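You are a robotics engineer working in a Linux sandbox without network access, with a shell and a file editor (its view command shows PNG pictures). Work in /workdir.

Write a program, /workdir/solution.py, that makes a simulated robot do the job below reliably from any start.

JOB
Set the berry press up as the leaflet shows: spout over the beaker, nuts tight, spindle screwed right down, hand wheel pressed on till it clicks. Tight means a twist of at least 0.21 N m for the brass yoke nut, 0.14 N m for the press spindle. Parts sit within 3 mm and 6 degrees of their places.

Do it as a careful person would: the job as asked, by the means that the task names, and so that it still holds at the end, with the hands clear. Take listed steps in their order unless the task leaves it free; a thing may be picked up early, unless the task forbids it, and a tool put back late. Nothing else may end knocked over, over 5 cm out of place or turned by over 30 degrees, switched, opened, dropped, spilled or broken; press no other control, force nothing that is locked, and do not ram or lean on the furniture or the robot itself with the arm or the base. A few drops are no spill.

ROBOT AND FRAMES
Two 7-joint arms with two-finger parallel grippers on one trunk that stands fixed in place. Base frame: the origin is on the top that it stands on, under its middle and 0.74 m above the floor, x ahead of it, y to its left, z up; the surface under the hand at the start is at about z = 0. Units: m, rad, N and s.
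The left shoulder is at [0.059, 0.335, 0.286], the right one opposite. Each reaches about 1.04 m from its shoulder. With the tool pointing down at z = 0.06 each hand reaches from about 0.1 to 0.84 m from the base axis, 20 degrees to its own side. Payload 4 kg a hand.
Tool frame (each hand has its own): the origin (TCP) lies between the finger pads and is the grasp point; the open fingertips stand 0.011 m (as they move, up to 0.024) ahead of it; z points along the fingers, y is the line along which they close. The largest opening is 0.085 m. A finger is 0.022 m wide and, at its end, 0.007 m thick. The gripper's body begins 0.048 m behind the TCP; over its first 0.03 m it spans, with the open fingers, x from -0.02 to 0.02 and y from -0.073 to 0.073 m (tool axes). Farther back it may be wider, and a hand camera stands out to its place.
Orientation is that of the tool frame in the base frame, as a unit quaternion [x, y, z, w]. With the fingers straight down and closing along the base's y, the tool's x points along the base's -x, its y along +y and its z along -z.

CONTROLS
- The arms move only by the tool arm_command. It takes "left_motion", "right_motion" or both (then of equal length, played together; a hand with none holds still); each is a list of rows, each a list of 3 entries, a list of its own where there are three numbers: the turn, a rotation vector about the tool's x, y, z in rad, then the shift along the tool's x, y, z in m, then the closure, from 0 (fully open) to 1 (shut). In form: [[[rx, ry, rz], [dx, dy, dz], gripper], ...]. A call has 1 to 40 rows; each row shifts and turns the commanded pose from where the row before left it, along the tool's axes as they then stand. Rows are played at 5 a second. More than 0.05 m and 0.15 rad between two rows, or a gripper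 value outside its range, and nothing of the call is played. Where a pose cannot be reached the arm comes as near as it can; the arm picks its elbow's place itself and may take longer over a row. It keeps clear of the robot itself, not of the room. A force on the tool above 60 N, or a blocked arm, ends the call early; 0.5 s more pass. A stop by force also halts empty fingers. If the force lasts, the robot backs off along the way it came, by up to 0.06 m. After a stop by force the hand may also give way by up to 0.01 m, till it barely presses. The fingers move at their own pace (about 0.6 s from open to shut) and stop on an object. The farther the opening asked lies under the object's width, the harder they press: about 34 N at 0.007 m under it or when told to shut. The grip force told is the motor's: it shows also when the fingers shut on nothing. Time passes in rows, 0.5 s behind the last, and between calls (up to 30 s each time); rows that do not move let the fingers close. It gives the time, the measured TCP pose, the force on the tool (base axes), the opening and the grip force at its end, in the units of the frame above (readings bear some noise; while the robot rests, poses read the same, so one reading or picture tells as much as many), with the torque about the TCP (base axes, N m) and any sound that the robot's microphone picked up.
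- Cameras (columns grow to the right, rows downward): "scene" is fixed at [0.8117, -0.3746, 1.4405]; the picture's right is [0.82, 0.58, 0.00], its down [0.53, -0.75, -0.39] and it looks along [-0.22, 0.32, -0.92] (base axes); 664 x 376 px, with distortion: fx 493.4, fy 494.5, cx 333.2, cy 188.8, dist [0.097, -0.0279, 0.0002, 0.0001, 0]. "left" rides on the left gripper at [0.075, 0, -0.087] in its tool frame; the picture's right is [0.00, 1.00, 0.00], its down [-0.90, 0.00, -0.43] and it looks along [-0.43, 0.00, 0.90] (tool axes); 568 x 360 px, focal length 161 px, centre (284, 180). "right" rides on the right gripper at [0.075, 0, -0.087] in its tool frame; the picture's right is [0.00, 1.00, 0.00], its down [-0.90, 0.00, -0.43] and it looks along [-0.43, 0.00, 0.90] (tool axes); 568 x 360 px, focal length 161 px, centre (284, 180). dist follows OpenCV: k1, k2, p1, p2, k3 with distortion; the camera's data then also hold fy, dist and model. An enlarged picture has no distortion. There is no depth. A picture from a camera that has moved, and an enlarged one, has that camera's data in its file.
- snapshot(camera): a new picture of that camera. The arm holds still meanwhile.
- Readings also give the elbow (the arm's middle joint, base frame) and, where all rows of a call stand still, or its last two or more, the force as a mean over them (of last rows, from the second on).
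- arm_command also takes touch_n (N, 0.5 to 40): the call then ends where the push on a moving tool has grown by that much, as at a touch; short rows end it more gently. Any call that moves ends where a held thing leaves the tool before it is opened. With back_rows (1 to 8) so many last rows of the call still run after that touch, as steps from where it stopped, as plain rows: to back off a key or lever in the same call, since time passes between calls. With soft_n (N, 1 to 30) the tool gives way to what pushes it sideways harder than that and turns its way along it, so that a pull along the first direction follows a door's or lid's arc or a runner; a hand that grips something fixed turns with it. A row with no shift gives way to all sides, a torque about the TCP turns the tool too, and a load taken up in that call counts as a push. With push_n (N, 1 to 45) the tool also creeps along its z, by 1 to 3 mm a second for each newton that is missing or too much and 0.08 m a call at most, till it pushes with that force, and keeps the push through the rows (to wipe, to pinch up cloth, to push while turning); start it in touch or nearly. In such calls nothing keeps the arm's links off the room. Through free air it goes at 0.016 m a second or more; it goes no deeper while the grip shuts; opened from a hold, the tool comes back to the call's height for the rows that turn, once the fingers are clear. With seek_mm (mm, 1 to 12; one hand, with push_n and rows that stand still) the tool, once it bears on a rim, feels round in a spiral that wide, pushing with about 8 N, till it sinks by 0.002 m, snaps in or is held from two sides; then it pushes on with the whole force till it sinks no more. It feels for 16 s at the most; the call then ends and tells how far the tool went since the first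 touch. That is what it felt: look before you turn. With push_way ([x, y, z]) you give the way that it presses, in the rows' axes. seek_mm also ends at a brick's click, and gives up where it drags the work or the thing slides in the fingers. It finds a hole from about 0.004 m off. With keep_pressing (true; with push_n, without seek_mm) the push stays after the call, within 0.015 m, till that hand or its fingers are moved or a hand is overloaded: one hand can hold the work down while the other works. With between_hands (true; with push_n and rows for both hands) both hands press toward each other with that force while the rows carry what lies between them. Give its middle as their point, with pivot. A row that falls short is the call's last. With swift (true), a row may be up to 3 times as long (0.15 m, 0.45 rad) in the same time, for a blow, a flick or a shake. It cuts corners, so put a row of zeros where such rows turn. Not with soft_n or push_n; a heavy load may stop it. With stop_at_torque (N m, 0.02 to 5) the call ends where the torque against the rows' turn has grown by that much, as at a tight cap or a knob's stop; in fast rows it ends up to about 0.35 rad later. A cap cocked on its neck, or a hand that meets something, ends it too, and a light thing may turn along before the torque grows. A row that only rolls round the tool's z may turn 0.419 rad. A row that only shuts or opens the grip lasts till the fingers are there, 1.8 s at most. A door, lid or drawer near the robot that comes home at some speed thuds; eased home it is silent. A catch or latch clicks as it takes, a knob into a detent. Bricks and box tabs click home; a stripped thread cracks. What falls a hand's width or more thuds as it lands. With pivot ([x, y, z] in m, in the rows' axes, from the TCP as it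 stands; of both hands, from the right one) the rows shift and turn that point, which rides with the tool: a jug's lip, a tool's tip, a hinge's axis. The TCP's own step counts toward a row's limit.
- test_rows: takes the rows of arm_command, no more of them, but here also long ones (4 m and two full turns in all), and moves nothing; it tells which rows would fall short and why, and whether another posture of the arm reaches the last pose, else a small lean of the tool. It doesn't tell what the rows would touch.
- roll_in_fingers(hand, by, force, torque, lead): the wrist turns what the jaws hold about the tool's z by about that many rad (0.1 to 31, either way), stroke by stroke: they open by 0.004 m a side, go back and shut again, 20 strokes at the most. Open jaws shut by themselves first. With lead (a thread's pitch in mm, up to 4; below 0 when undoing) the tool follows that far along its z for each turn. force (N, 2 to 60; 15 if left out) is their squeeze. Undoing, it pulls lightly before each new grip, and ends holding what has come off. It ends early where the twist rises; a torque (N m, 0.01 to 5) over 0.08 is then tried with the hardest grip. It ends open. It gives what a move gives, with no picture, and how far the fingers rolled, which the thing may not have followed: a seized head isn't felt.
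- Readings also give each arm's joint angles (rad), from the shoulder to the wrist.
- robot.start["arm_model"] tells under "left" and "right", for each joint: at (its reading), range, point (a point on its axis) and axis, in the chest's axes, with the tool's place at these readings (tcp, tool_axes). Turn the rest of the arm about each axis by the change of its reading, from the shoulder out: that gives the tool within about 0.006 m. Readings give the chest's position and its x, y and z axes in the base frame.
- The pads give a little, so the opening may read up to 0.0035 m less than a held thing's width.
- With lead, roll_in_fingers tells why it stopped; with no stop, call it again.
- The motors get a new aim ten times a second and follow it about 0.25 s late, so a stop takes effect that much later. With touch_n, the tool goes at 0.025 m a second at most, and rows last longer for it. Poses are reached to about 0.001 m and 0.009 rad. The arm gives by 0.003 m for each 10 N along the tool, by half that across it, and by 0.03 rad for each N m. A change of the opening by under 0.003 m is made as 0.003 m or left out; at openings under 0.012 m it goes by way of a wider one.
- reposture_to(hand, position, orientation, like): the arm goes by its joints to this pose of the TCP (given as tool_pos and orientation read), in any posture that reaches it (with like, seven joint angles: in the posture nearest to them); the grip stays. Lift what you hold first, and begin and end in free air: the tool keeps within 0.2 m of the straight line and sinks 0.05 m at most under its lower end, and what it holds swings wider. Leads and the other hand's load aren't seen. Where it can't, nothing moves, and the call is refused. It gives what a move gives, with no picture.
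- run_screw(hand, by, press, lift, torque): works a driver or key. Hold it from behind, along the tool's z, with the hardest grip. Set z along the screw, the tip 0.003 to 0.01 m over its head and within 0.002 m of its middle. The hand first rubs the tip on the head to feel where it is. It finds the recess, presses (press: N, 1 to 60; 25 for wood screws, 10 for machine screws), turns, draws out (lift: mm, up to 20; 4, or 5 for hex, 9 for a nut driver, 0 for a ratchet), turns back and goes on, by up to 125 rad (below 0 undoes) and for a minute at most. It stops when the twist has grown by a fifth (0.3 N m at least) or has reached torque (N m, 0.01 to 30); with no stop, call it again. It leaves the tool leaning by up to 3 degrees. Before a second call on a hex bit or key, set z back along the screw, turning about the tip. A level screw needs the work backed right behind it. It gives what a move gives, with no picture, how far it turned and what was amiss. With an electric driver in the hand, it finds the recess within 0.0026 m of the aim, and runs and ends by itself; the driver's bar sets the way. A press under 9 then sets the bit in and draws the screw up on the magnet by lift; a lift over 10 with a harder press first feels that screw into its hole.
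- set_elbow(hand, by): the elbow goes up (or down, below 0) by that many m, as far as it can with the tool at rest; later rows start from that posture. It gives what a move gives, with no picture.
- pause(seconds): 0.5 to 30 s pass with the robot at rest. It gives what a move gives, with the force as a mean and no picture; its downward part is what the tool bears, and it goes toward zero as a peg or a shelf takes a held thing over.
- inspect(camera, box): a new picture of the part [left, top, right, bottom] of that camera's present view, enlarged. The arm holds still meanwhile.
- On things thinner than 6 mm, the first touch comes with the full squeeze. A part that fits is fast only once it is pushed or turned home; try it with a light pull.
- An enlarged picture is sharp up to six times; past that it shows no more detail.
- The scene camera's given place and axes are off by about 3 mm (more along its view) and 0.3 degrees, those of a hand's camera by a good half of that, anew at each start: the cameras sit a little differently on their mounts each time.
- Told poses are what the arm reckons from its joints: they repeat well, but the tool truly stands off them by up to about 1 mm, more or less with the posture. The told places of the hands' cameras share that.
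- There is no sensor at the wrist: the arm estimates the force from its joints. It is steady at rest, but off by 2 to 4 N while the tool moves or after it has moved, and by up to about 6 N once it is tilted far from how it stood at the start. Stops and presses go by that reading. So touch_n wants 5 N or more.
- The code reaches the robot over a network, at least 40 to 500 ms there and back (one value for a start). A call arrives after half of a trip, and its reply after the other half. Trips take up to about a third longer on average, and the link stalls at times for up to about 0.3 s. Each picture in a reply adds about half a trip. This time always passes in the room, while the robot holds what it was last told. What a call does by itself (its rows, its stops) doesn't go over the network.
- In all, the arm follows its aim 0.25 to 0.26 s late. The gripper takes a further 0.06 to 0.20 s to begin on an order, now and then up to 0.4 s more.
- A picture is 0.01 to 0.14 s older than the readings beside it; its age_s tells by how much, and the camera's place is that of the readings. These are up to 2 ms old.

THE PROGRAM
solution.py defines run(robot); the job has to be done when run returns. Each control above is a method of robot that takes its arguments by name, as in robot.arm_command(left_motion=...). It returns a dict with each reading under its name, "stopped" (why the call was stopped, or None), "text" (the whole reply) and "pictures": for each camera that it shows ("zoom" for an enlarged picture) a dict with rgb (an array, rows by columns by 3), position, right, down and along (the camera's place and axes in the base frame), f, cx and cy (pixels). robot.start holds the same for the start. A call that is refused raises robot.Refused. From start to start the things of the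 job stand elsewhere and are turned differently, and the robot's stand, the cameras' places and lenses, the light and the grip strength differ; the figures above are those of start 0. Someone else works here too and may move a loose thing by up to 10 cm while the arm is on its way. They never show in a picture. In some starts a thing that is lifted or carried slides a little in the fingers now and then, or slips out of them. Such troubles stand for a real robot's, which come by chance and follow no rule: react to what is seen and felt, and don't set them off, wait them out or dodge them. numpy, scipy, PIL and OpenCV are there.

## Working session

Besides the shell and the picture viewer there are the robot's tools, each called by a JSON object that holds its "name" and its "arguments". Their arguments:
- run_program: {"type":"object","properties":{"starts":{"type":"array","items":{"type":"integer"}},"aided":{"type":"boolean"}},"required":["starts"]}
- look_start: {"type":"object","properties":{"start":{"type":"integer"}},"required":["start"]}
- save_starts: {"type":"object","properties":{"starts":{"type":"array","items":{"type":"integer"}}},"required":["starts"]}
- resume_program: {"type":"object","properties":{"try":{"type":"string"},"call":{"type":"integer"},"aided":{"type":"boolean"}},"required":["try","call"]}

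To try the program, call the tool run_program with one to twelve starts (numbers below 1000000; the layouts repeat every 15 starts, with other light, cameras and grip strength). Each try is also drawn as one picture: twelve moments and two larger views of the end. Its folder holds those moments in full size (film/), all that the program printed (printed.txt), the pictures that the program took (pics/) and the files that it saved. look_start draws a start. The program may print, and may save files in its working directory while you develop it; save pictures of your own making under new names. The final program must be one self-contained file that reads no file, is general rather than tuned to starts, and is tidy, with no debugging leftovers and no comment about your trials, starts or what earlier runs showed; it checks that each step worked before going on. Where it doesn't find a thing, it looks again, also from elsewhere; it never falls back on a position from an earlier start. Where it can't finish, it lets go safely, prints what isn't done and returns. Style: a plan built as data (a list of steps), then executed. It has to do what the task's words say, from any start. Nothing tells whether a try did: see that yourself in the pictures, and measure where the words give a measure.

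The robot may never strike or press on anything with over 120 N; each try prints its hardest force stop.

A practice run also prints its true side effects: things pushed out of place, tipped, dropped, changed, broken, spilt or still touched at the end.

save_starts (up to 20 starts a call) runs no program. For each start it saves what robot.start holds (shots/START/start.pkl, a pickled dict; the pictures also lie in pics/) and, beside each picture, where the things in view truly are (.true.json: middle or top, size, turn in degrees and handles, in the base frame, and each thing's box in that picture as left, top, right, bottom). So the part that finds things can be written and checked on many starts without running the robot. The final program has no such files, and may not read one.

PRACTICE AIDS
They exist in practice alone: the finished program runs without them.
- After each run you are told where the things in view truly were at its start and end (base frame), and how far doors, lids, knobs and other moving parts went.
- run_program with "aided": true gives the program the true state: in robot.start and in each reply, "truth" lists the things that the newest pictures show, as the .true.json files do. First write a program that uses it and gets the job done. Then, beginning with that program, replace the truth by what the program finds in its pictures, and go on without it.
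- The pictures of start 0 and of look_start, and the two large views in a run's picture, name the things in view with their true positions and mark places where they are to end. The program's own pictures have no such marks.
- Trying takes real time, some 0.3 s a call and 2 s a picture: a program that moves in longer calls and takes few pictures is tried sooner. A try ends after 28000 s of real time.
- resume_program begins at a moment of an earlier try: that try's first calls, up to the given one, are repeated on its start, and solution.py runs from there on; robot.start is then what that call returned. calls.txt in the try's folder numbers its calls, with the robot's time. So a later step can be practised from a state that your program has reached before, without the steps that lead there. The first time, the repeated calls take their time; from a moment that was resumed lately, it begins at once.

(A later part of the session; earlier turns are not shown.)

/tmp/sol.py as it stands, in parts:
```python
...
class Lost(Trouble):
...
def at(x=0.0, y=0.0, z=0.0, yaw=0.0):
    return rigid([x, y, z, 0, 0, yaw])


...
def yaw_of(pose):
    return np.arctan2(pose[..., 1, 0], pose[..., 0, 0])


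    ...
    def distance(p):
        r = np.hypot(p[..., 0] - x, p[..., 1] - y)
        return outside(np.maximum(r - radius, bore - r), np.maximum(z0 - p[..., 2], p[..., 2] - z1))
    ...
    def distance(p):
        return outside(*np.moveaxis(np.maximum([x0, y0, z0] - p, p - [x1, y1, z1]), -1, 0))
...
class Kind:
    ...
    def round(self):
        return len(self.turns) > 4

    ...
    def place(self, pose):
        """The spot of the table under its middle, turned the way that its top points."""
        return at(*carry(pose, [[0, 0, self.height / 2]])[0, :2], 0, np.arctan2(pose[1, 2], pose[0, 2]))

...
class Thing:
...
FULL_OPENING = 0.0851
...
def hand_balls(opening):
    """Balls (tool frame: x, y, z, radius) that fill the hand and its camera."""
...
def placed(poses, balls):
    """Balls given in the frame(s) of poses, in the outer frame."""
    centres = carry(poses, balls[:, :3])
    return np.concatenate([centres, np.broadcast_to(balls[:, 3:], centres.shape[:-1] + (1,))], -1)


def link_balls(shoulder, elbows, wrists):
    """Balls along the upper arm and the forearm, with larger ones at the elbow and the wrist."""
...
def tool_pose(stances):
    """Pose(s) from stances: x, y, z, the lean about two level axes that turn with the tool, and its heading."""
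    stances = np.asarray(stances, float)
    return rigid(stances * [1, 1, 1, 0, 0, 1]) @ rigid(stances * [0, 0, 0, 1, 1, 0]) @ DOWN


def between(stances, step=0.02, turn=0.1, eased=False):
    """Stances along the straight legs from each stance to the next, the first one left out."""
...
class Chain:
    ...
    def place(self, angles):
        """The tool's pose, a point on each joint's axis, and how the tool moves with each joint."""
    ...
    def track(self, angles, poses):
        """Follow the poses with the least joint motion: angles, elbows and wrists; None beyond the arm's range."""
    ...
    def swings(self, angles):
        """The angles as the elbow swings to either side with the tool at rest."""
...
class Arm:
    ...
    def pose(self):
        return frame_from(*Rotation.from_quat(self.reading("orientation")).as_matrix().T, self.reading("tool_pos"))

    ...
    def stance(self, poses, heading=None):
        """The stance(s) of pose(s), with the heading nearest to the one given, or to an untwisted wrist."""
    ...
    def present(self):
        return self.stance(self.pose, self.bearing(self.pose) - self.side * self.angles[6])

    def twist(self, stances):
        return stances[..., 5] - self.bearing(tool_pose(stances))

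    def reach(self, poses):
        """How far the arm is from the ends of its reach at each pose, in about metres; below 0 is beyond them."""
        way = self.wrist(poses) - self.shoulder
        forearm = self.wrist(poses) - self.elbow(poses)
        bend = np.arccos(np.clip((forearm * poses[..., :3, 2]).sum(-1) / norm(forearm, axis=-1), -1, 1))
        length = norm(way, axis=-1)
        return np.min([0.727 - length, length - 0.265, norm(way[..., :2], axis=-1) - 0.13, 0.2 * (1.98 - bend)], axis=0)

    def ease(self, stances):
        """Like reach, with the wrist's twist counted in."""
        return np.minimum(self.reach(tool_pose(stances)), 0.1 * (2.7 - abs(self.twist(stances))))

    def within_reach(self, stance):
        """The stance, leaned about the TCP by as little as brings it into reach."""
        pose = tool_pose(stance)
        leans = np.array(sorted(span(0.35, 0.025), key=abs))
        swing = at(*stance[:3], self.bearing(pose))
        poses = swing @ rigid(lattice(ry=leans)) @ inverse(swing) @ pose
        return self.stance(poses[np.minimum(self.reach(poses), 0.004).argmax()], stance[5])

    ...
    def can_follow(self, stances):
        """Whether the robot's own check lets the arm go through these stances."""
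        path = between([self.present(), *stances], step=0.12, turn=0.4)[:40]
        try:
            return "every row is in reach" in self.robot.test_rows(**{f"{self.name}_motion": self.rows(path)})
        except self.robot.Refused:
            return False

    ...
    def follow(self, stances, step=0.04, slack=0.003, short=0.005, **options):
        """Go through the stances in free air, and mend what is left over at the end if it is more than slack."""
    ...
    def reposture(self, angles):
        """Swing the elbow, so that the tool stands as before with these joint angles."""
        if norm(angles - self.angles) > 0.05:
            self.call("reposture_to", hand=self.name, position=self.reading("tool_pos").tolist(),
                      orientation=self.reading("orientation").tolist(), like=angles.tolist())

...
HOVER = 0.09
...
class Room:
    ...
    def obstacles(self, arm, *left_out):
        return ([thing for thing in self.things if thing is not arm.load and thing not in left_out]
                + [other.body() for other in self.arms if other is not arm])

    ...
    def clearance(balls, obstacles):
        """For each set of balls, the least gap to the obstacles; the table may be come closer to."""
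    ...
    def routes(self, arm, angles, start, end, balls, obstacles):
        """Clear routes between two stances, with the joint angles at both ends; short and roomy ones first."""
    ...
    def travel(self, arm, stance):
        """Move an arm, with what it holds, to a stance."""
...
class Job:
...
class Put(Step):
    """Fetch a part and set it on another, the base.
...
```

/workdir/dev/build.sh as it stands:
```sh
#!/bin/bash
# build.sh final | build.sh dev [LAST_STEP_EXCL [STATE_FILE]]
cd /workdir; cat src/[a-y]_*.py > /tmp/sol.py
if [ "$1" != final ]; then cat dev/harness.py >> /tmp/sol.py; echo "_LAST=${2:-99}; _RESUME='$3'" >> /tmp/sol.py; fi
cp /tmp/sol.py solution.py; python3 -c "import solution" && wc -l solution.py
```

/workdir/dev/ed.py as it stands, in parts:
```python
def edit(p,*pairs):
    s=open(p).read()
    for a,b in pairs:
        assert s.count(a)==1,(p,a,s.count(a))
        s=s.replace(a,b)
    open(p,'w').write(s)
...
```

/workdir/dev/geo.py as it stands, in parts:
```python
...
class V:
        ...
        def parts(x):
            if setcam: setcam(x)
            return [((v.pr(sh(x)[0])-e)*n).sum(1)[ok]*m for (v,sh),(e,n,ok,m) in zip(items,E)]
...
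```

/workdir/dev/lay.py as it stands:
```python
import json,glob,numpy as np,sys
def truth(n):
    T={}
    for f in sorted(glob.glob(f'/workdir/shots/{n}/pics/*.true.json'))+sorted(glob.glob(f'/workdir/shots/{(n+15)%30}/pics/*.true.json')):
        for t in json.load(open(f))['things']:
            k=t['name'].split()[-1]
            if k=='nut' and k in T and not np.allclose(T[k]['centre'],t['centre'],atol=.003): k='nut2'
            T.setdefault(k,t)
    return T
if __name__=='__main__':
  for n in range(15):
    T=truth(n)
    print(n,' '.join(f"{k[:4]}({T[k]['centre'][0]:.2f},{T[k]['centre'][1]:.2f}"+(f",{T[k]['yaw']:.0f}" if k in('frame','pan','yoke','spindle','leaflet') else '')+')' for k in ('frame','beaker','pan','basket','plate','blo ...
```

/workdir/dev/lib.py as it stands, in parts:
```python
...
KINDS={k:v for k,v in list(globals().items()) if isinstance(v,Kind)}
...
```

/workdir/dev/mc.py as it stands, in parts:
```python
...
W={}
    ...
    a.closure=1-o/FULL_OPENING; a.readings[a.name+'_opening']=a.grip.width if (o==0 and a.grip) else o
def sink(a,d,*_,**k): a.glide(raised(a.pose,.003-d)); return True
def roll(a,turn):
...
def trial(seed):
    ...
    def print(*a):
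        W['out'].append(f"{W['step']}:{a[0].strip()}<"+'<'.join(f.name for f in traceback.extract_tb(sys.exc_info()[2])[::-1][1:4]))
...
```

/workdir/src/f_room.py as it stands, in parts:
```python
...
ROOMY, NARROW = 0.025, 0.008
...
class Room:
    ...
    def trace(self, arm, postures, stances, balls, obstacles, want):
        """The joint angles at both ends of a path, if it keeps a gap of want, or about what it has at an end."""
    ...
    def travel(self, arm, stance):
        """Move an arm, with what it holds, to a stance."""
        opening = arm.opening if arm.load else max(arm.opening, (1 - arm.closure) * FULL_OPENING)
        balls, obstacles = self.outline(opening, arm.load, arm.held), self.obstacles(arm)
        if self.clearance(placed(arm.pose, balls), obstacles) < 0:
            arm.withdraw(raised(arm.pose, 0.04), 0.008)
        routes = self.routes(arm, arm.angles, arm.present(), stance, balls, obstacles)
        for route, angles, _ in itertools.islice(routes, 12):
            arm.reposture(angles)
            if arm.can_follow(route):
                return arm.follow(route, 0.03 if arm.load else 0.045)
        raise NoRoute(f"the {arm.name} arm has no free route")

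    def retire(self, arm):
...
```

```bash
cd /workdir && sed -i 's/raised(a.pose,.003-d)/raised(a.pose,.008-d)/' dev/mc.py && grep -n "^\[16[0-9]" runs/041_start50/log.txt | cut -c1-330; grep "survey" runs/041_start50/log.txt; sed -n 160,166p runs/041_start50/calls.txt | cut -c1-300
```

```text
75:[161  301.5] RIGHTED pressure block [([0.529, -0.299, 0.015], 180)]
76:[161  301.5] PRINT done: set the block on the plate
77:[161  301.5] STEP 1 start the first nut (real 438)
78:[161  301.5] take nut left cost 1.16 grasp [ 0.3439  0.0119  0.0287 -0.     -0.7854 -1.8326] goal [ 0.2802 -0.12    0.0258 -0.      0.7854  0.    ]
79:[162  305.9]   tuck left [0.0741 0.3303 0.706 ] -> [0.074  0.3259 0.7061] off 0.32 tool 2.9 in 4.4s
80:[164  305.9]   said arm_command l the left upper arm leant on something, up to 152 N | hardest press of base, trunk or arm so far: 130 N | stops so far: 1 | stopped in row 21 (left hand): the arm was blocked (upper arm on something outside) F [-0.1, 0.2, 1.6] z 0.143
81:[164  311.0] PRINT   the left arm met something on its way: stopped in row 21 (left hand): the arm was blocked (upper arm on something outside); the commanded pose is now the measured one
82:[164  311.0]   at follow < travel < hover < take < carry_out l [ 0.373  0.042  0.143  0.032 -0.625 -1.537] q [-0.22  0.54 -0.75  2.22 -0.78  0.26  1.87]
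83:[166  311.0]   said arm_command l the left upper arm leant on something, up to 41 N | hardest press of base, trunk or arm so far: 130 N | stops so far: 1 F [-3.8, 0.2, -0.3] z 0.3795
[ 33   52.8] survey 3 wall [0.4357 0.436 ] -0.0
[ 88  161.7] survey 8 wall [0.4357 0.436 ] -0.0
[131  235.6] survey 14 wall [0.4357 0.436 ] -0.0
[202  358.5] survey 23 wall [0.4357 0.436 ] -0.0
[280  498.7] survey 32 wall [0.4357 0.436 ] -0.0
160 301.5 s arm_command
161 301.7 s snapshot
162 305.9 s reposture_to
163 306.1 s test_rows
164 311.0 s arm_command
165 311.4 s test_rows
166 316.2 s arm_command
```

```bash
cd /workdir && cat > dev/x_wall.py <<'EOF'


def run(robot):
    st = pickle.load(open('/workdir/runs/041_start50/state1.pkl', 'rb'))
    start = dict(robot.start); start.update(st['start'])
    pickle.dump({k: v for k, v in start.items() if k not in ('pictures',)}, open('at162.pkl', 'wb'))
    builtins.print(start['left_joint angles'], start['left_tool_pos'])
EOF
dev/build.sh dev && cat dev/x_wall.py >> solution.py; (timeout 560 python3 dev/mc.py 0 6 1 3 > /tmp/mc_plain.txt 2>&1 &)
```

```text
2296 solution.py
```

{"name": "resume_program", "arguments": {"try": "041_start50", "call": 162, "aided": true}}

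```text
start 50: the program ran to its end; ended at 306 s after 0 calls; force stops 0; side effects: none; picture: runs/042_start50/film.png
truly, at the start (base frame, m): berry press frame middle [0.49, -0.045, 0.116], turned -3.0 degrees; juice beaker middle [0.387, -0.198, 0.028], turned 132.0 degrees; juice pan middle [0.217, 0.038, 0.016], turned 175.0 degrees; currant basket middle [0.718, -0.102, 0.038], turned -85.0 degrees; press plate middle [0.749, -0.224, 0.014], turned -144.0 degrees; pressure block middle [0.556, 0.12, 0.015], turned 71.0 degrees; press yoke middle [0.275, 0.151, 0.011], turned -3.0 degrees; brass yoke nut middle [0.342, 0.002, 0.009], turned 111.0 degrees; brass yoke nut middle [0.411, 0.121, 0.009], turned 71.0 degrees; press spindle middle [0.716, -0.011, 0.01], turned -95.0 degrees; black hand wheel middle [0.796, 0.124, 0.014], turned -162.0 degrees; press leaflet middle [0.44, 0.311, 0.133], turned 2.0 degrees; spindle holder middle [0.68, 0.1, 0.02], turned 0.0 degrees
truly, at the end (base frame, m): berry press frame middle [0.49, -0.045, 0.116], turned -3.0 degrees; juice beaker middle [0.387, -0.198, 0.028], turned 132.0 degrees; juice pan middle [0.217, 0.038, 0.016], turned 175.0 degrees; currant basket middle [0.718, -0.102, 0.038], turned -85.0 degrees; press plate middle [0.749, -0.224, 0.014], turned -144.0 degrees; pressure block middle [0.529, -0.299, 0.015], turned -88.0 degrees; press yoke middle [0.275, 0.151, 0.011], turned -3.0 degrees; brass yoke nut middle [0.342, 0.002, 0.009], turned 111.0 degrees; brass yoke nut middle [0.411, 0.121, 0.009], turned 71.0 degrees; press spindle middle [0.716, -0.011, 0.01], turned -95.0 degrees; black hand wheel middle [0.796, 0.124, 0.014], turned -162.0 degrees; press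 leaflet middle [0.44, 0.311, 0.133], turned 2.0 degrees
[0.756, 0.021, 0.698, 1.611, -0.016, 1.513, 0.026] [0.3873, 0.3009, 0.3794]
```

```bash
cd /workdir && cat > /tmp/w.py <<'EOF'
exec(open('dev/lib.py').read())
st=pickle.load(open('runs/041_start50/state1.pkl','rb')); start=pickle.load(open('runs/042_start50/at162.pkl','rb'))
class R: pass
R.start=start; R.Refused=KeyError
j=Job(R)
j.fixtures=[Thing(KINDS[k],p) for k,p in st['fixtures']]
for k,v in st['parts'].items(): j.parts[k].pose=v[0]
j.room.things=j.fixtures+list(j.parts.values())
a=j.arms[0]
grasp=tool_pose([0.3439,0.0119,0.0287,0,-0.7854,-1.8326])
hover=a.within_reach(a.stance(grasp@at(z=-HOVER)))
print('hover',hover,'present',a.present(),a.angles)
obs=j.room.obstacles(a)
for route,q0,q1 in itertools.islice(j.room.routes(a,a.angles,a.present(),hover,hand_balls(FULL_OPENING),obs),2):
    print('route',np.array(route),q0,q1)
    for step,turn,eased in ((.015,.12,False),(.045,.14,True)):
        path=between([a.present(),*route],step,turn,eased)
        for q in (q0,a.angles):
            t=a.chain.track(q,tool_pose(path))
            print(step,q, None if t is None else (t[0][-1], t[1][:,1].max().round(3)))
    path=between([a.present(),*route],.045,.14,True)
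    t=a.chain.track(a.angles,tool_pose(path))
    if t: 
        for i,(q,e) in enumerate(zip(t[0],t[1])): print(i+1,path[i].round(2),q.round(2),e.round(3))
print(a.chain.place(np.array([-0.22,0.54,-0.75,2.22,-0.78,0.26,1.87]))[1][3], a.chain.limits.T)
EOF
python3 /tmp/w.py; cat /tmp/mc_plain.txt
```

```text
hover [ 0.3604  0.0734  0.0923 -0.     -0.7854 -1.8326] present [ 0.3873  0.3009  0.3794 -0.0019 -0.0021 -0.084 ] [ 0.756  0.021  0.698  1.611 -0.016  1.513  0.026]
route [[ 0.4     0.      0.22   -0.001  -0.3937 -0.9583]
 [ 0.3604  0.0734  0.0923 -0.     -0.7854 -1.8326]] [ 1.5383  0.1014  1.6182  1.6219 -0.1041  1.5235  0.1682] [ 0.4988  0.7364  0.5264  2.1698 -1.3051  1.1872  2.8754]
0.015 [ 1.5383  0.1014  1.6182  1.6219 -0.1041  1.5235  0.1682] (array([ 0.4983,  0.7362,  0.5256,  2.1697, -1.3049,  1.1866,  2.8753]), np.float64(0.287))
0.015 [ 0.756  0.021  0.698  1.611 -0.016  1.513  0.026] (array([-0.0803,  0.713 , -0.2803,  2.1478, -1.041 ,  0.7092,  2.6357]), np.float64(0.359))
0.045 [ 1.5383  0.1014  1.6182  1.6219 -0.1041  1.5235  0.1682] (array([ 0.4874,  0.7326,  0.5098,  2.1693, -1.3014,  1.176 ,  2.8722]), np.float64(0.287))
0.045 [ 0.756  0.021  0.698  1.611 -0.016  1.513  0.026] (array([-0.0744,  0.7116, -0.272 ,  2.148 , -1.0454,  0.7139,  2.6398]), np.float64(0.356))
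1 [ 0.39  0.29  0.37 -0.   -0.02 -0.12] [ 0.78  0.01  0.68  1.64 -0.01  1.48  0.02] [0.071 0.329 0.706]
2 [ 0.39  0.26  0.36 -0.   -0.05 -0.2 ] [ 0.82  0.    0.63  1.69 -0.    1.39  0.01] [0.067 0.333 0.707]
3 [ 0.39  0.23  0.34 -0.   -0.09 -0.28] [ 0.86 -0.    0.59  1.74 -0.    1.31  0.01] [0.066 0.333 0.707]
4 [ 0.39  0.21  0.33 -0.   -0.13 -0.36] [ 0.9   0.01  0.55  1.79 -0.01  1.22  0.02] [0.068 0.331 0.707]
5 [ 0.39  0.18  0.31 -0.   -0.16 -0.44] [ 0.93  0.02  0.52  1.83 -0.02  1.13  0.04] [0.071 0.326 0.706]
6 [ 0.39  0.15  0.3  -0.   -0.2  -0.52] [ 0.95  0.04  0.5   1.87 -0.04  1.04  0.08] [0.076 0.318 0.706]
7 [ 0.39  0.12  0.28 -0.   -0.23 -0.6 ] [ 0.98  0.07  0.47  1.9  -0.07  0.95  0.12] [0.082 0.308 0.705]
8 [ 0.4   0.09  0.27 -0.   -0.27 -0.68] [ 0.99  0.1   0.45  1.92 -0.11  0.86  0.19] [0.089 0.296 0.704]
9 [ 0.4   0.07  0.26 -0.   -0.31 -0.76] [ 0.99  0.14  0.42  1.94 -0.16  0.77  0.27] [0.098 0.282 0.702]
10 [ 0.4   0.04  0.24 -0.   -0.34 -0.84] [ 0.99  0.19  0.38  1.96 -0.23  0.69  0.37] [0.108 0.267 0.699]
11 [ 0.4   0.01  0.23 -0.   -0.38 -0.93] [ 0.97  0.23  0.33  1.96 -0.31  0.61  0.49] [0.12  0.252 0.695]
12 [ 0.4   0.    0.22 -0.   -0.39 -0.96] [ 0.95  0.25  0.31  1.96 -0.34  0.58  0.54] [0.127 0.246 0.693]
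13 [ 0.4   0.    0.22 -0.   -0.41 -0.99] [ 0.91  0.25  0.28  1.99 -0.39  0.55  0.63] [0.129 0.249 0.693]
14 [ 0.39  0.01  0.2  -0.   -0.44 -1.07] [ 0.79  0.25  0.19  2.06 -0.52  0.49  0.87] [0.136 0.259 0.694]
15 [ 0.39  0.02  0.19 -0.   -0.48 -1.15] [ 0.65  0.26  0.08  2.11 -0.68  0.45  1.15] [0.148 0.268 0.693]
16 [ 0.39  0.02  0.18 -0.   -0.52 -1.23] [ 0.5   0.29 -0.03  2.16 -0.85  0.43  1.44] [0.165 0.279 0.69 ]
17 [ 0.38  0.03  0.17 -0.   -0.55 -1.31] [ 0.35  0.32 -0.14  2.19 -1.    0.43  1.73] [0.185 0.29  0.686]
18 [ 0.38  0.04  0.16 -0.   -0.59 -1.4 ] [ 0.23  0.37 -0.21  2.22 -1.12  0.45  1.98] [0.207 0.302 0.679]
19 [ 0.38  0.04  0.14 -0.   -0.63 -1.48] [ 0.14  0.43 -0.26  2.23 -1.18  0.49  2.19] [0.231 0.313 0.67 ]
20 [ 0.37  0.05  0.13 -0.   -0.66 -1.56] [ 0.07  0.49 -0.28  2.23 -1.2   0.54  2.35] [0.256 0.324 0.658]
21 [ 0.37  0.06  0.12 -0.   -0.7  -1.64] [ 0.01  0.55 -0.29  2.22 -1.18  0.59  2.47] [0.28  0.335 0.645]
22 [ 0.37  0.06  0.11 -0.   -0.73 -1.72] [-0.03  0.62 -0.28  2.2  -1.13  0.64  2.56] [0.303 0.345 0.629]
23 [ 0.36  0.07  0.1  -0.   -0.77 -1.8 ] [-0.06  0.69 -0.28  2.16 -1.07  0.69  2.62] [0.324 0.354 0.613]
24 [ 0.36  0.07  0.09  0.   -0.79 -1.83] [-0.07  0.71 -0.27  2.15 -1.05  0.71  2.64] [0.332 0.356 0.606]
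route [[ 0.4     0.      0.28   -0.001  -0.3937 -0.9583]
 [ 0.3604  0.0734  0.0923 -0.     -0.7854 -1.8326]] [ 0.756  0.021  0.698  1.611 -0.016  1.513  0.026] [ 0.1399  0.6853  0.0239  2.1562 -1.1712  0.8814  2.7551]
0.015 [ 0.756  0.021  0.698  1.611 -0.016  1.513  0.026] (array([ 0.14  ,  0.6853,  0.024 ,  2.1562, -1.1713,  0.8815,  2.7551]), np.float64(0.334))
0.015 [ 0.756  0.021  0.698  1.611 -0.016  1.513  0.026] (array([ 0.14  ,  0.6853,  0.024 ,  2.1562, -1.1713,  0.8815,  2.7551]), np.float64(0.334))
0.045 [ 0.756  0.021  0.698  1.611 -0.016  1.513  0.026] (array([ 0.1416,  0.6853,  0.0262,  2.1563, -1.172 ,  0.8827,  2.7557]), np.float64(0.335))
0.045 [ 0.756  0.021  0.698  1.611 -0.016  1.513  0.026] (array([ 0.1416,  0.6853,  0.0262,  2.1563, -1.172 ,  0.8827,  2.7557]), np.float64(0.335))
1 [ 0.39  0.29  0.38 -0.   -0.02 -0.12] [ 0.78  0.01  0.68  1.63 -0.01  1.49  0.02] [0.071 0.329 0.706]
2 [ 0.39  0.26  0.37 -0.   -0.05 -0.2 ] [ 0.82 -0.    0.63  1.67 -0.    1.42  0.  ] [0.066 0.333 0.707]
3 [ 0.39  0.23  0.36 -0.   -0.09 -0.28] [ 0.86 -0.01  0.59  1.71  0.    1.35  0.  ] [0.065 0.335 0.707]
4 [ 0.39  0.21  0.35 -0.   -0.13 -0.36] [ 0.9  -0.    0.55  1.74 -0.    1.28  0.01] [0.065 0.334 0.707]
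5 [ 0.39  0.18  0.34 -0.   -0.16 -0.44] [ 0.93  0.    0.52  1.77 -0.01  1.21  0.03] [0.067 0.331 0.707]
6 [ 0.39  0.15  0.33 -0.   -0.2  -0.52] [ 0.96  0.02  0.49  1.79 -0.02  1.14  0.06] [0.07  0.326 0.706]
7 [ 0.39  0.12  0.32 -0.   -0.23 -0.6 ] [ 0.98  0.04  0.47  1.81 -0.04  1.07  0.1 ] [0.075 0.319 0.706]
8 [ 0.4   0.09  0.31 -0.   -0.27 -0.68] [ 1.    0.06  0.44  1.83 -0.07  0.99  0.15] [0.08  0.31  0.706]
9 [ 0.4   0.07  0.3  -0.   -0.31 -0.76] [ 1.01  0.09  0.42  1.84 -0.11  0.92  0.22] [0.086 0.3   0.705]
10 [ 0.4   0.04  0.29 -0.   -0.34 -0.84] [ 1.02  0.12  0.4   1.84 -0.16  0.85  0.3 ] [0.093 0.288 0.703]
11 [ 0.4   0.01  0.28 -0.   -0.38 -0.93] [ 1.01  0.16  0.37  1.85 -0.22  0.79  0.4 ] [0.101 0.275 0.701]
12 [ 0.4   0.    0.28 -0.   -0.39 -0.96] [ 1.01  0.18  0.36  1.85 -0.25  0.77  0.44] [0.105 0.269 0.7  ]
13 [ 0.4   0.    0.27 -0.   -0.41 -0.99] [ 0.98  0.17  0.35  1.88 -0.29  0.73  0.52] [0.106 0.272 0.7  ]
14 [ 0.39  0.01  0.26 -0.   -0.44 -1.07] [ 0.91  0.17  0.31  1.96 -0.41  0.65  0.74] [0.108 0.277 0.701]
15 [ 0.39  0.02  0.24 -0.   -0.48 -1.15] [ 0.81  0.18  0.27  2.03 -0.57  0.6   1.01] [0.115 0.279 0.7  ]
16 [ 0.39  0.02  0.22 -0.   -0.52 -1.23] [ 0.7   0.2   0.21  2.1  -0.74  0.57  1.31] [0.127 0.28  0.698]
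17 [ 0.38  0.03  0.2  -0.   -0.55 -1.31] [ 0.59  0.24  0.15  2.15 -0.92  0.58  1.61] [0.144 0.28  0.695]
18 [ 0.38  0.04  0.19 -0.   -0.59 -1.4 ] [ 0.49  0.29  0.11  2.18 -1.06  0.6   1.89] [0.166 0.281 0.69 ]
19 [ 0.38  0.04  0.17 -0.   -0.63 -1.48] [ 0.4   0.35  0.07  2.21 -1.16  0.65  2.13] [0.193 0.281 0.682]
20 [ 0.37  0.05  0.15 -0.   -0.66 -1.56] [ 0.32  0.42  0.05  2.22 -1.22  0.7   2.33] [0.222 0.283 0.671]
21 [ 0.37  0.06  0.13 -0.   -0.7  -1.64] [ 0.25  0.49  0.04  2.22 -1.23  0.76  2.49] [0.253 0.286 0.657]
22 [ 0.37  0.06  0.12 -0.   -0.73 -1.72] [ 0.2   0.57  0.03  2.2  -1.22  0.81  2.62] [0.284 0.291 0.64 ]
23 [ 0.36  0.07  0.1  -0.   -0.77 -1.8 ] [ 0.16  0.65  0.03  2.17 -1.19  0.86  2.72] [0.314 0.297 0.62 ]
24 [ 0.36  0.07  0.09  0.   -0.79 -1.83] [ 0.14  0.69  0.03  2.16 -1.17  0.88  2.76] [0.325 0.298 0.611]
[0.266  0.3833 0.6489] [[-3.0543 -2.1991 -3.0543  0.0349 -3.0543 -2.042  -3.0543]
 [ 3.0543  2.1991  3.0543  2.5307  3.0543  2.042   3.0543]]
0 0 17s near12:0.003/0.046@travel near12:0.009/0.050@withdraw
6 6 13s
1 1 9s
3 3 15s
```

```bash
cd /workdir && cat >> /tmp/w.py <<'EOF'
print('-----')
for via in ([.4,0,.16],[.26,0,.16],[.4,0,.22]):
  route=[np.r_[via,(a.present()[3:]+hover[3:])/2],hover]
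  for q in (a.angles, *[p for p in a.chain.swings(a.angles) if abs(abs(p-a.angles).max()-.32)<.03]):
    path=between([a.present(),*route],.045,.14,True)
    t=a.chain.track(q,tool_pose(path))
    print(via,q.round(2),len(path),None if t is None else (t[0][19].round(2),path[19].round(3),t[1][:,1].max().round(3)))
EOF
python3 /tmp/w.py | sed -n '/-----/,$p'; grep -h tuck runs/03[58]*/log.txt runs/041*/log.txt | sed 's/.*off \([0-9.]*\).*/\1/' | sort -n | uniq -c
```

```text
-----
[0.4, 0, 0.16] [ 0.76  0.02  0.7   1.61 -0.02  1.51  0.03] 24 (array([-0.31,  0.7 , -0.82,  2.23, -0.73,  0.2 ,  1.94]), array([ 0.373,  0.05 ,  0.114, -0.   , -0.662, -1.557]), np.float64(0.466))
[0.4, 0, 0.16] [ 1.09  0.02  1.04  1.62 -0.02  1.51  0.04] 24 (array([ 0.15,  0.53, -0.17,  2.25, -1.33,  0.56,  2.49]), array([ 0.373,  0.05 ,  0.114, -0.   , -0.662, -1.557]), np.float64(0.334))
[0.4, 0, 0.16] [ 0.42  0.03  0.35  1.6  -0.01  1.51  0.01] 24 (array([-0.38,  0.77, -0.95,  2.23, -0.12,  0.15,  1.34]), array([ 0.373,  0.05 ,  0.114, -0.   , -0.662, -1.557]), np.float64(0.518))
[0.26, 0, 0.16] [ 0.76  0.02  0.7   1.61 -0.02  1.51  0.03] 24 (array([-0.38,  0.74, -1.  ,  2.36,  0.15,  0.03,  1.03]), array([ 0.329,  0.05 ,  0.114, -0.   , -0.662, -1.557]), np.float64(0.54))
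[0.26, 0, 0.16] [ 1.09  0.02  1.04  1.62 -0.02  1.51  0.04] 24 None
[0.26, 0, 0.16] [ 0.42  0.03  0.35  1.6  -0.01  1.51  0.01] 24 (array([-0.39,  0.75, -1.02,  2.36,  0.57,  0.04,  0.6 ]), array([ 0.329,  0.05 ,  0.114, -0.   , -0.662, -1.557]), np.float64(0.567))
[0.4, 0, 0.22] [ 0.76  0.02  0.7   1.61 -0.02  1.51  0.03] 24 (array([ 0.07,  0.49, -0.28,  2.23, -1.2 ,  0.54,  2.35]), array([ 0.373,  0.05 ,  0.133, -0.   , -0.662, -1.557]), np.float64(0.356))
[0.4, 0, 0.22] [ 1.09  0.02  1.04  1.62 -0.02  1.51  0.04] 24 (array([ 0.41,  0.47,  0.17,  2.24, -1.32,  0.74,  2.45]), array([ 0.373,  0.05 ,  0.133, -0.   , -0.662, -1.557]), np.float64(0.335))
[0.4, 0, 0.22] [ 0.42  0.03  0.35  1.6  -0.01  1.51  0.01] 24 (array([-0.31,  0.63, -0.81,  2.22, -0.7 ,  0.27,  1.88]), array([ 0.373,  0.05 ,  0.133, -0.   , -0.662, -1.557]), np.float64(0.467))
     28 0.00
     71 0.01
     64 0.02
     44 0.03
     26 0.04
     18 0.05
      2 0.06
      7 0.07
      3 0.08
      2 0.09
      1 0.10
      2 0.11
      1 0.12
      1 0.13
      1 0.14
      2 0.23
      1 0.27
      2 0.28
      3 0.29
      1 0.30
      1 0.32
      1 0.34
      1 0.36
      1 0.46
      1 0.48
      1 2.49
```

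```bash
cd /workdir && cat > /tmp/e.py <<'EOF'
exec(open('dev/ed.py').read())
edit('src/f_room.py',("""            arm.reposture(angles)
            if arm.can_follow(route):
                return arm.follow(route, 0.03 if arm.load else 0.045)
""","""            arm.reposture(angles)
            still_clear = self.trace(arm, [arm.angles], [arm.present(), *route], balls, obstacles, NARROW)
            if still_clear and arm.can_follow(route):
                return arm.follow(route, 0.03 if arm.load else 0.045)
"""))
EOF
python3 /tmp/e.py; cat dev/plan_test.py
TOP=1 timeout 500 python3 dev/mc.py 2
```

```text
exec(open('/workdir/dev/lib.py').read())
import time
NAMES={'first nut':'nut','second nut':'nut2'}
def set_arm(a,stance):
    P=tool_pose(stance); q=np.array([-a.bearing(P),.2,0,1.6,0,1.35,-a.side*a.twist(stance)])
    P0=a.chain.place(q)[0]; q=a.chain.track(q,tool_pose(between([a.stance(P0),stance,stance])))[0][-1]
    a.readings.update({a.name+'_tool_pos':P[:3,3],a.name+'_orientation':Rotation.from_matrix(P[:3,:3]).as_quat(),a.name+'_joint angles':q})
def set_q(a,q):
    P,pts,_=a.chain.place(q)
    a.readings.update({a.name+'_tool_pos':P[:3,3],a.name+'_orientation':Rotation.from_matrix(P[:3,:3]).as_quat(),a.name+'_joint angles':q,a.name+'_elbow':pts[3]})
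def _follow(a,stances,*_,**k):
    t=a.chain.track(a.angles,tool_pose(between([a.present(),*stances])));  set_q(a,t[0][-1]); LOG.append(('move',a.name,abs(t[1][:,1]).max()))
def _rep(a,q):
    if norm(q-a.angles)<.05: return
    P=a.pose; e=a.chain.place(a.angles)[1][3]; dev=max(norm(a.chain.place(a.angles+s*(q-a.angles))[0][:3,3]-P[:3,3]) for s in (.25,.5,.75)); set_q(a,q); LOG.append(('tuck',a.name,e,a.reading('elbow'),round(dev*1000,1)))
LOG=[]; Arm.follow=_follow; Arm.reposture=_rep; Arm.can_follow=lambda a,s:True
def mock(n,rng=None):
    class R: start=start_of(n); Refused=KeyError
    j=Job(R); T=truth_of(n%15); L=tpose(T,'leaflet')
    wy=round(yaw_of(L)/(np.pi/4))*np.pi/4; wall=at(yaw=wy)@at(y={0:.428,4:.428,2:.783,1:.584}[abs(round(wy/np.pi*4))])
    j.leaflet.pose,j.wall.pose=L,wall; j.room.things=list(j.fixtures)
    fr=tpose(T,'frame'); j.room.things=j.fixtures+[Thing(UNSEEN_FRAME,fr)]
    for a in j.arms: j.room.choose_rest(a,fr)
    j.rest()
    for a in j.arms:
        for x,y in SURVEY_SPOTS:
            spot=np.array([x,a.side*y,0.]); st=j.room.viewpoints(a,spot,.42)
            if st and min(t.distance(spot) for t in j.fixtures)>.03:
                try: j.room.travel(a,st[0][1])
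                except NoRoute: print(n,'no view',a.name,x,y)
        j.rest(a)
    j.room.things=list(j.fixtures)
    for k,K in PARTS.items():
        P=tpose(T,NAMES.get(k,k))
        if K is SPINDLE:
            t=T['spindle']; P=at(*t['centre'],np.radians(t['yaw']+90))@pitched(np.radians(min(t['tilt'],180-t['tilt'])))@at(z=-.048)@at(yaw=np.pi)
        j.parts[k]=Thing(K,P)
    j.room.things+=list(j.parts.values())
    g=grid(np.arange(0.2, 0.8, 0.03), span(0.54, 0.03), [0]); d=carry(inverse(wall),g)[:,1]; j.free_ground=g[(d<-.08)&(d>-.7)]
    return j
def desc(w,t): 
    g=w.arm.stance(w.grasp(t)); s=w.arm.stance(w.goal@w.grip.pose)
    return f"{w.arm.name[0].upper()}{np.degrees(norm(g[3:5])):.0f}/{np.degrees(norm(s[3:5])):.0f}({w.cost:.1f})"
def test(j,tag):
    t0=time.time(); out=f'{tag:>2} '
    for st in PLAN:
        t=j.parts[st.part]
        if not isinstance(st,Put): continue
        out+=st.part[:3]+':'
        for _ in range(3):
            p=Planner(j.room,t); w=p.direct(st.seat(j),st.drop+.012,[])
            if w: out+=desc(w,t)+' '; break
            w=p.aside(st.seat(j),j.free_spots(t),[])
            if not w: out+='FAIL!!! '; break
            out+=desc(w,t)+'>'; t.pose=w.goal
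        t.pose=st.seat(j); t.fitted=True
        if t.kind is SPINDLE: t.pose=raised(t.pose,-.012)
    print(out,f'{time.time()-t0:.0f}s',flush=True)
    if os.environ.get('V'): print(*LOG,sep='\n')
    LOG.clear()
if sys.argv[0].endswith('plan_test.py'):
    for n in map(int,sys.argv[1:]): test(mock(n),n)
def from_state(run,i):
    st=pickle.load(open(f'/workdir/runs/{run}/state{i}.pkl','rb')); n=int(run.split('start')[1])
    class R: start=dict(start_of(n%15),**st['start']); Refused=KeyError
    j=Job(R); j.fixtures=[Thing(KINDS[k],p) for k,p in st['fixtures']]; j.leaflet,j.wall=j.fixtures[1:]; j.parts={k:Thing(PARTS[k],*v) for k,v in st['parts'].items()}; j.parts['spindle'].beneath=j.parts['holder']
    j.room.things=j.fixtures+list(j.parts.values()); j.free_ground=st['ground']
    for a,v in zip(j.arms,st['arms']): a.lens,a.rest,a.closure=v; set_arm(a,a.rest)
    return j
2 2 143s [0 top [0.68 0.32] 119] [2 top [0.29 0.24] -144] 2:the right arm has no free route<lower<<genexpr><do 2:the right arm has no free route<retire<rest<free_hands 2GAVEUP 2:FAILED the right arm has no free route<retire<rest<free_hands
```

```bash
cd /workdir && cat > /tmp/m2.py <<'EOF'
import os; os.environ['TOP']='1'
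exec(open('/workdir/dev/mc.py').read())
ATTEMPTS=2
_ret=Room.retire
def ret(s,arm):
    try: s.travel(arm,arm.rest)
    except NoRoute:
        balls=hand_balls(arm.opening); obs=s.obstacles(arm)
        sys.stdout.write(f'stuck {arm.name} {arm.present()} q {arm.angles} ease {arm.ease(arm.present())} reach {arm.reach(arm.pose)} twist {arm.twist(arm.present())} gap {s.clearance(placed(arm.pose,balls),obs)} elbow {arm.chain.place(arm.angles)[1][3]} links {s.clearance(link_balls(arm.shoulder,*arm.chain.place(arm.angles)[1][[3,5]]),obs)} rest {arm.rest}\n')
        pickle.dump((arm.name,arm.angles,arm.rest,[(k,t.pose) for k,t in W['j'].parts.items()],W['j'].leaflet.pose,W['j'].wall.pose,W['j'].arms[0].angles),open('/tmp/stuck.pkl','wb')); os._exit(0) if sys.stdout.flush() is None else 0
Room.retire=ret
_tr=Room.travel
def tr(s,arm,st):
    try: _tr(s,arm,st)
    except NoRoute:
        sys.stdout.write(f'noroute {arm.name} {arm.present()} -> {st} q {arm.angles}\n'); raise
Room.travel=tr
trial(2)
EOF
timeout 500 python3 /tmp/m2.py
```

```text
noroute right [ 0.471   0.0169  0.3222  0.      0.6632 -0.6807] -> [ 0.451  -0.0177  0.2022 -0.      0.6632 -0.6807] q [ 0.0355  0.9542 -1.0936  0.8677 -2.9929 -1.706   1.6002]
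noroute right [ 0.271   0.1108  0.1246  0.      0.6632 -0.    ] -> [ 0.3877 -0.3012  0.38    0.      0.      0.0873] q [ 0.3633  1.2504 -1.2215  1.2143 -2.6639 -1.4736  1.7645]
stuck right [ 0.271   0.1108  0.1246  0.      0.6632 -0.    ] q [ 0.3633  1.2504 -1.2215  1.2143 -2.6639 -1.4736  1.7645] ease 0.09918956907326995 reach 0.09918956907321519 twist -0.8306837766254821 gap 0.024879315075144154 elbow [ 0.4351 -0.1978  0.424 ] links 0.05 rest [ 0.3877 -0.3012  0.38    0.      0.      0.0873]
```

```bash
cd /workdir && cat > /tmp/m3.py <<'EOF'
exec(open('/workdir/dev/mc.py').read())
_f=Arm.follow
def f2(a,stances,*x,**k):
    P=tool_pose(between([a.present(),*stances])); t=a.chain.track(a.angles,P)
    if t is not None and t[0][:,5].min()<.3: W['out'].append(f"q6@{W['step']}:{t[0][:,5].min():.1f}")
    _f(a,stances,*x,**k)
Arm.follow=f2
for s in map(int,sys.argv[1:]): trial(s)
EOF
(timeout 570 python3 /tmp/m3.py $(seq 0 19) > /tmp/a.txt &); timeout 570 python3 /tmp/m3.py $(seq 20 39) > /tmp/b.txt; sleep 5; cat /tmp/a.txt /tmp/b.txt | cut -c1-260
```

```text
0 0 30s q6@5:0.3 q6@10:0.3 near12:0.003/0.046@f2 near12:0.009/0.050@f2
1 1 12s q6@1:0.3
2 2 11s near10:0.007/0.050@f2
3 3 34s q6@1:0.3 q6@1:-0.3 q6@1:-0.5 q6@10:0.2 q6@10:-0.1 q6@10:-0.2
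4 4 36s q6@10:0.1 q6@10:0.3
5 5 45s
6 6 24s q6@1:0.3
7 7 11s
8 8 11s
9 9 35s q6@10:-0.1
10 10 29s q6@1:0.3
11 11 43s q6@10:-0.4 q6@10:-0.1
12 12 9s q6@4:0.3 q6@5:0.3 near10:0.007/0.050@f2
13 13 44s near8:0.011/0.050@f2
14 14 49s
15 0 49s q6@6:0.3
16 1 27s
17 2 54s nears:0.050/0.004@f2 near10:0.007/0.050@f2
18 3 12s q6@1:0.3 q6@1:-0.3 q6@1:-0.5 8:no hand can bring the nut to its place<do<carry_out 8:no hand can look at the nut<choose_way<do<carry_out 8:FAILED 10 attempts failed<trial
20 5 33s
21 6 41s
22 7 35s q6@10:0.2 q6@10:0.1
23 8 26s
24 9 28s
25 10 9s
26 11 13s q6@1:0.3 q6@1:0.1 q6@1:0.0 q6@4:0.3
27 12 11s q6@4:0.3 q6@5:0.2
28 13 162s q6@2:0.3 q6@2:0.2 5:no hand can bring the yoke to its place<do<carry_out 5:FAILED 10 attempts failed<trial
29 14 14s
30 0 36s q6@10:0.3 q6@10:0.2 q6@10:0.1
31 1 29s q6@1:0.3
32 2 10s near10:0.007/0.050@f2
33 3 40s q6@10:-0.1 q6@10:-0.2 q6@10:0.1
34 4 9s near10:0.011/0.050@f2
35 5 23s
36 6 21s q6@1:0.3
```

```bash
cd /workdir && cat > /tmp/m3.py <<'EOF'
exec(open('/workdir/dev/mc.py').read())
ATTEMPTS=2
_f=Arm.follow
def f2(a,stances,*x,**k):
    P=tool_pose(between([a.present(),*stances])); t=a.chain.track(a.angles,P)
    if t is not None and abs(t[0][:,4]).max()>1.8: W['out'].append(f"q5@{W['step']}:{abs(t[0][:,4]).max():.1f}")
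    _f(a,stances,*x,**k)
Arm.follow=f2
_cw=Put.choose_way
def cw(s,job,thing):
    try: return _cw(s,job,thing)
    except Lost:
        near=sorted(((round(float((o.distance(placed(thing.pose,thing.kind.balls)[:,:3])).min()),3),o.kind.name) for o in job.room.things if o is not thing))[:2]
        W['out'].append(f'{thing.pose[:2,3].round(3)} {np.degrees(yaw_of(thing.pose)):.0f} {near}'); raise
Put.choose_way=cw
for s in map(int,sys.argv[1:]): trial(s)
EOF
(timeout 570 python3 /tmp/m3.py 18 $(seq 0 17) > /tmp/a.txt &); timeout 570 python3 /tmp/m3.py 28 $(seq 20 27) $(seq 29 39) > /tmp/b.txt; sleep 5; cat /tmp/a.txt /tmp/b.txt | grep -E "q5|FAIL" | cut -c1-330; cat /tmp/a.txt /tmp/b.txt | wc -l
```

```text
18 3 9s [ 0.898 -0.361] -65 [(0.055, 'wall'), (0.087, 'leaflet')] 8:no hand can bring the nut to its place<cw<do<carry_out 8:no hand can look at the nut<choose_way<cw<do 8:FAILED 2 attempts failed<trial
0 0 25s q5@10:1.8 q5@10:2.0 q5@10:1.9 near12:0.003/0.046@f2 near12:0.009/0.050@f2
4 4 34s q5@10:2.9 q5@10:2.1
14 14 46s q5@10:2.0 q5@10:2.1
15 0 44s q5@10:1.9 q5@10:1.8
28 13 42s [0.101 0.205] -116 [(0.037, 'robot'), (0.121, 'leaflet')] 5:no hand can bring the yoke to its place<cw<do<carry_out 5:FAILED 2 attempts failed<trial
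37 7 67s q5@10:1.8
39
```

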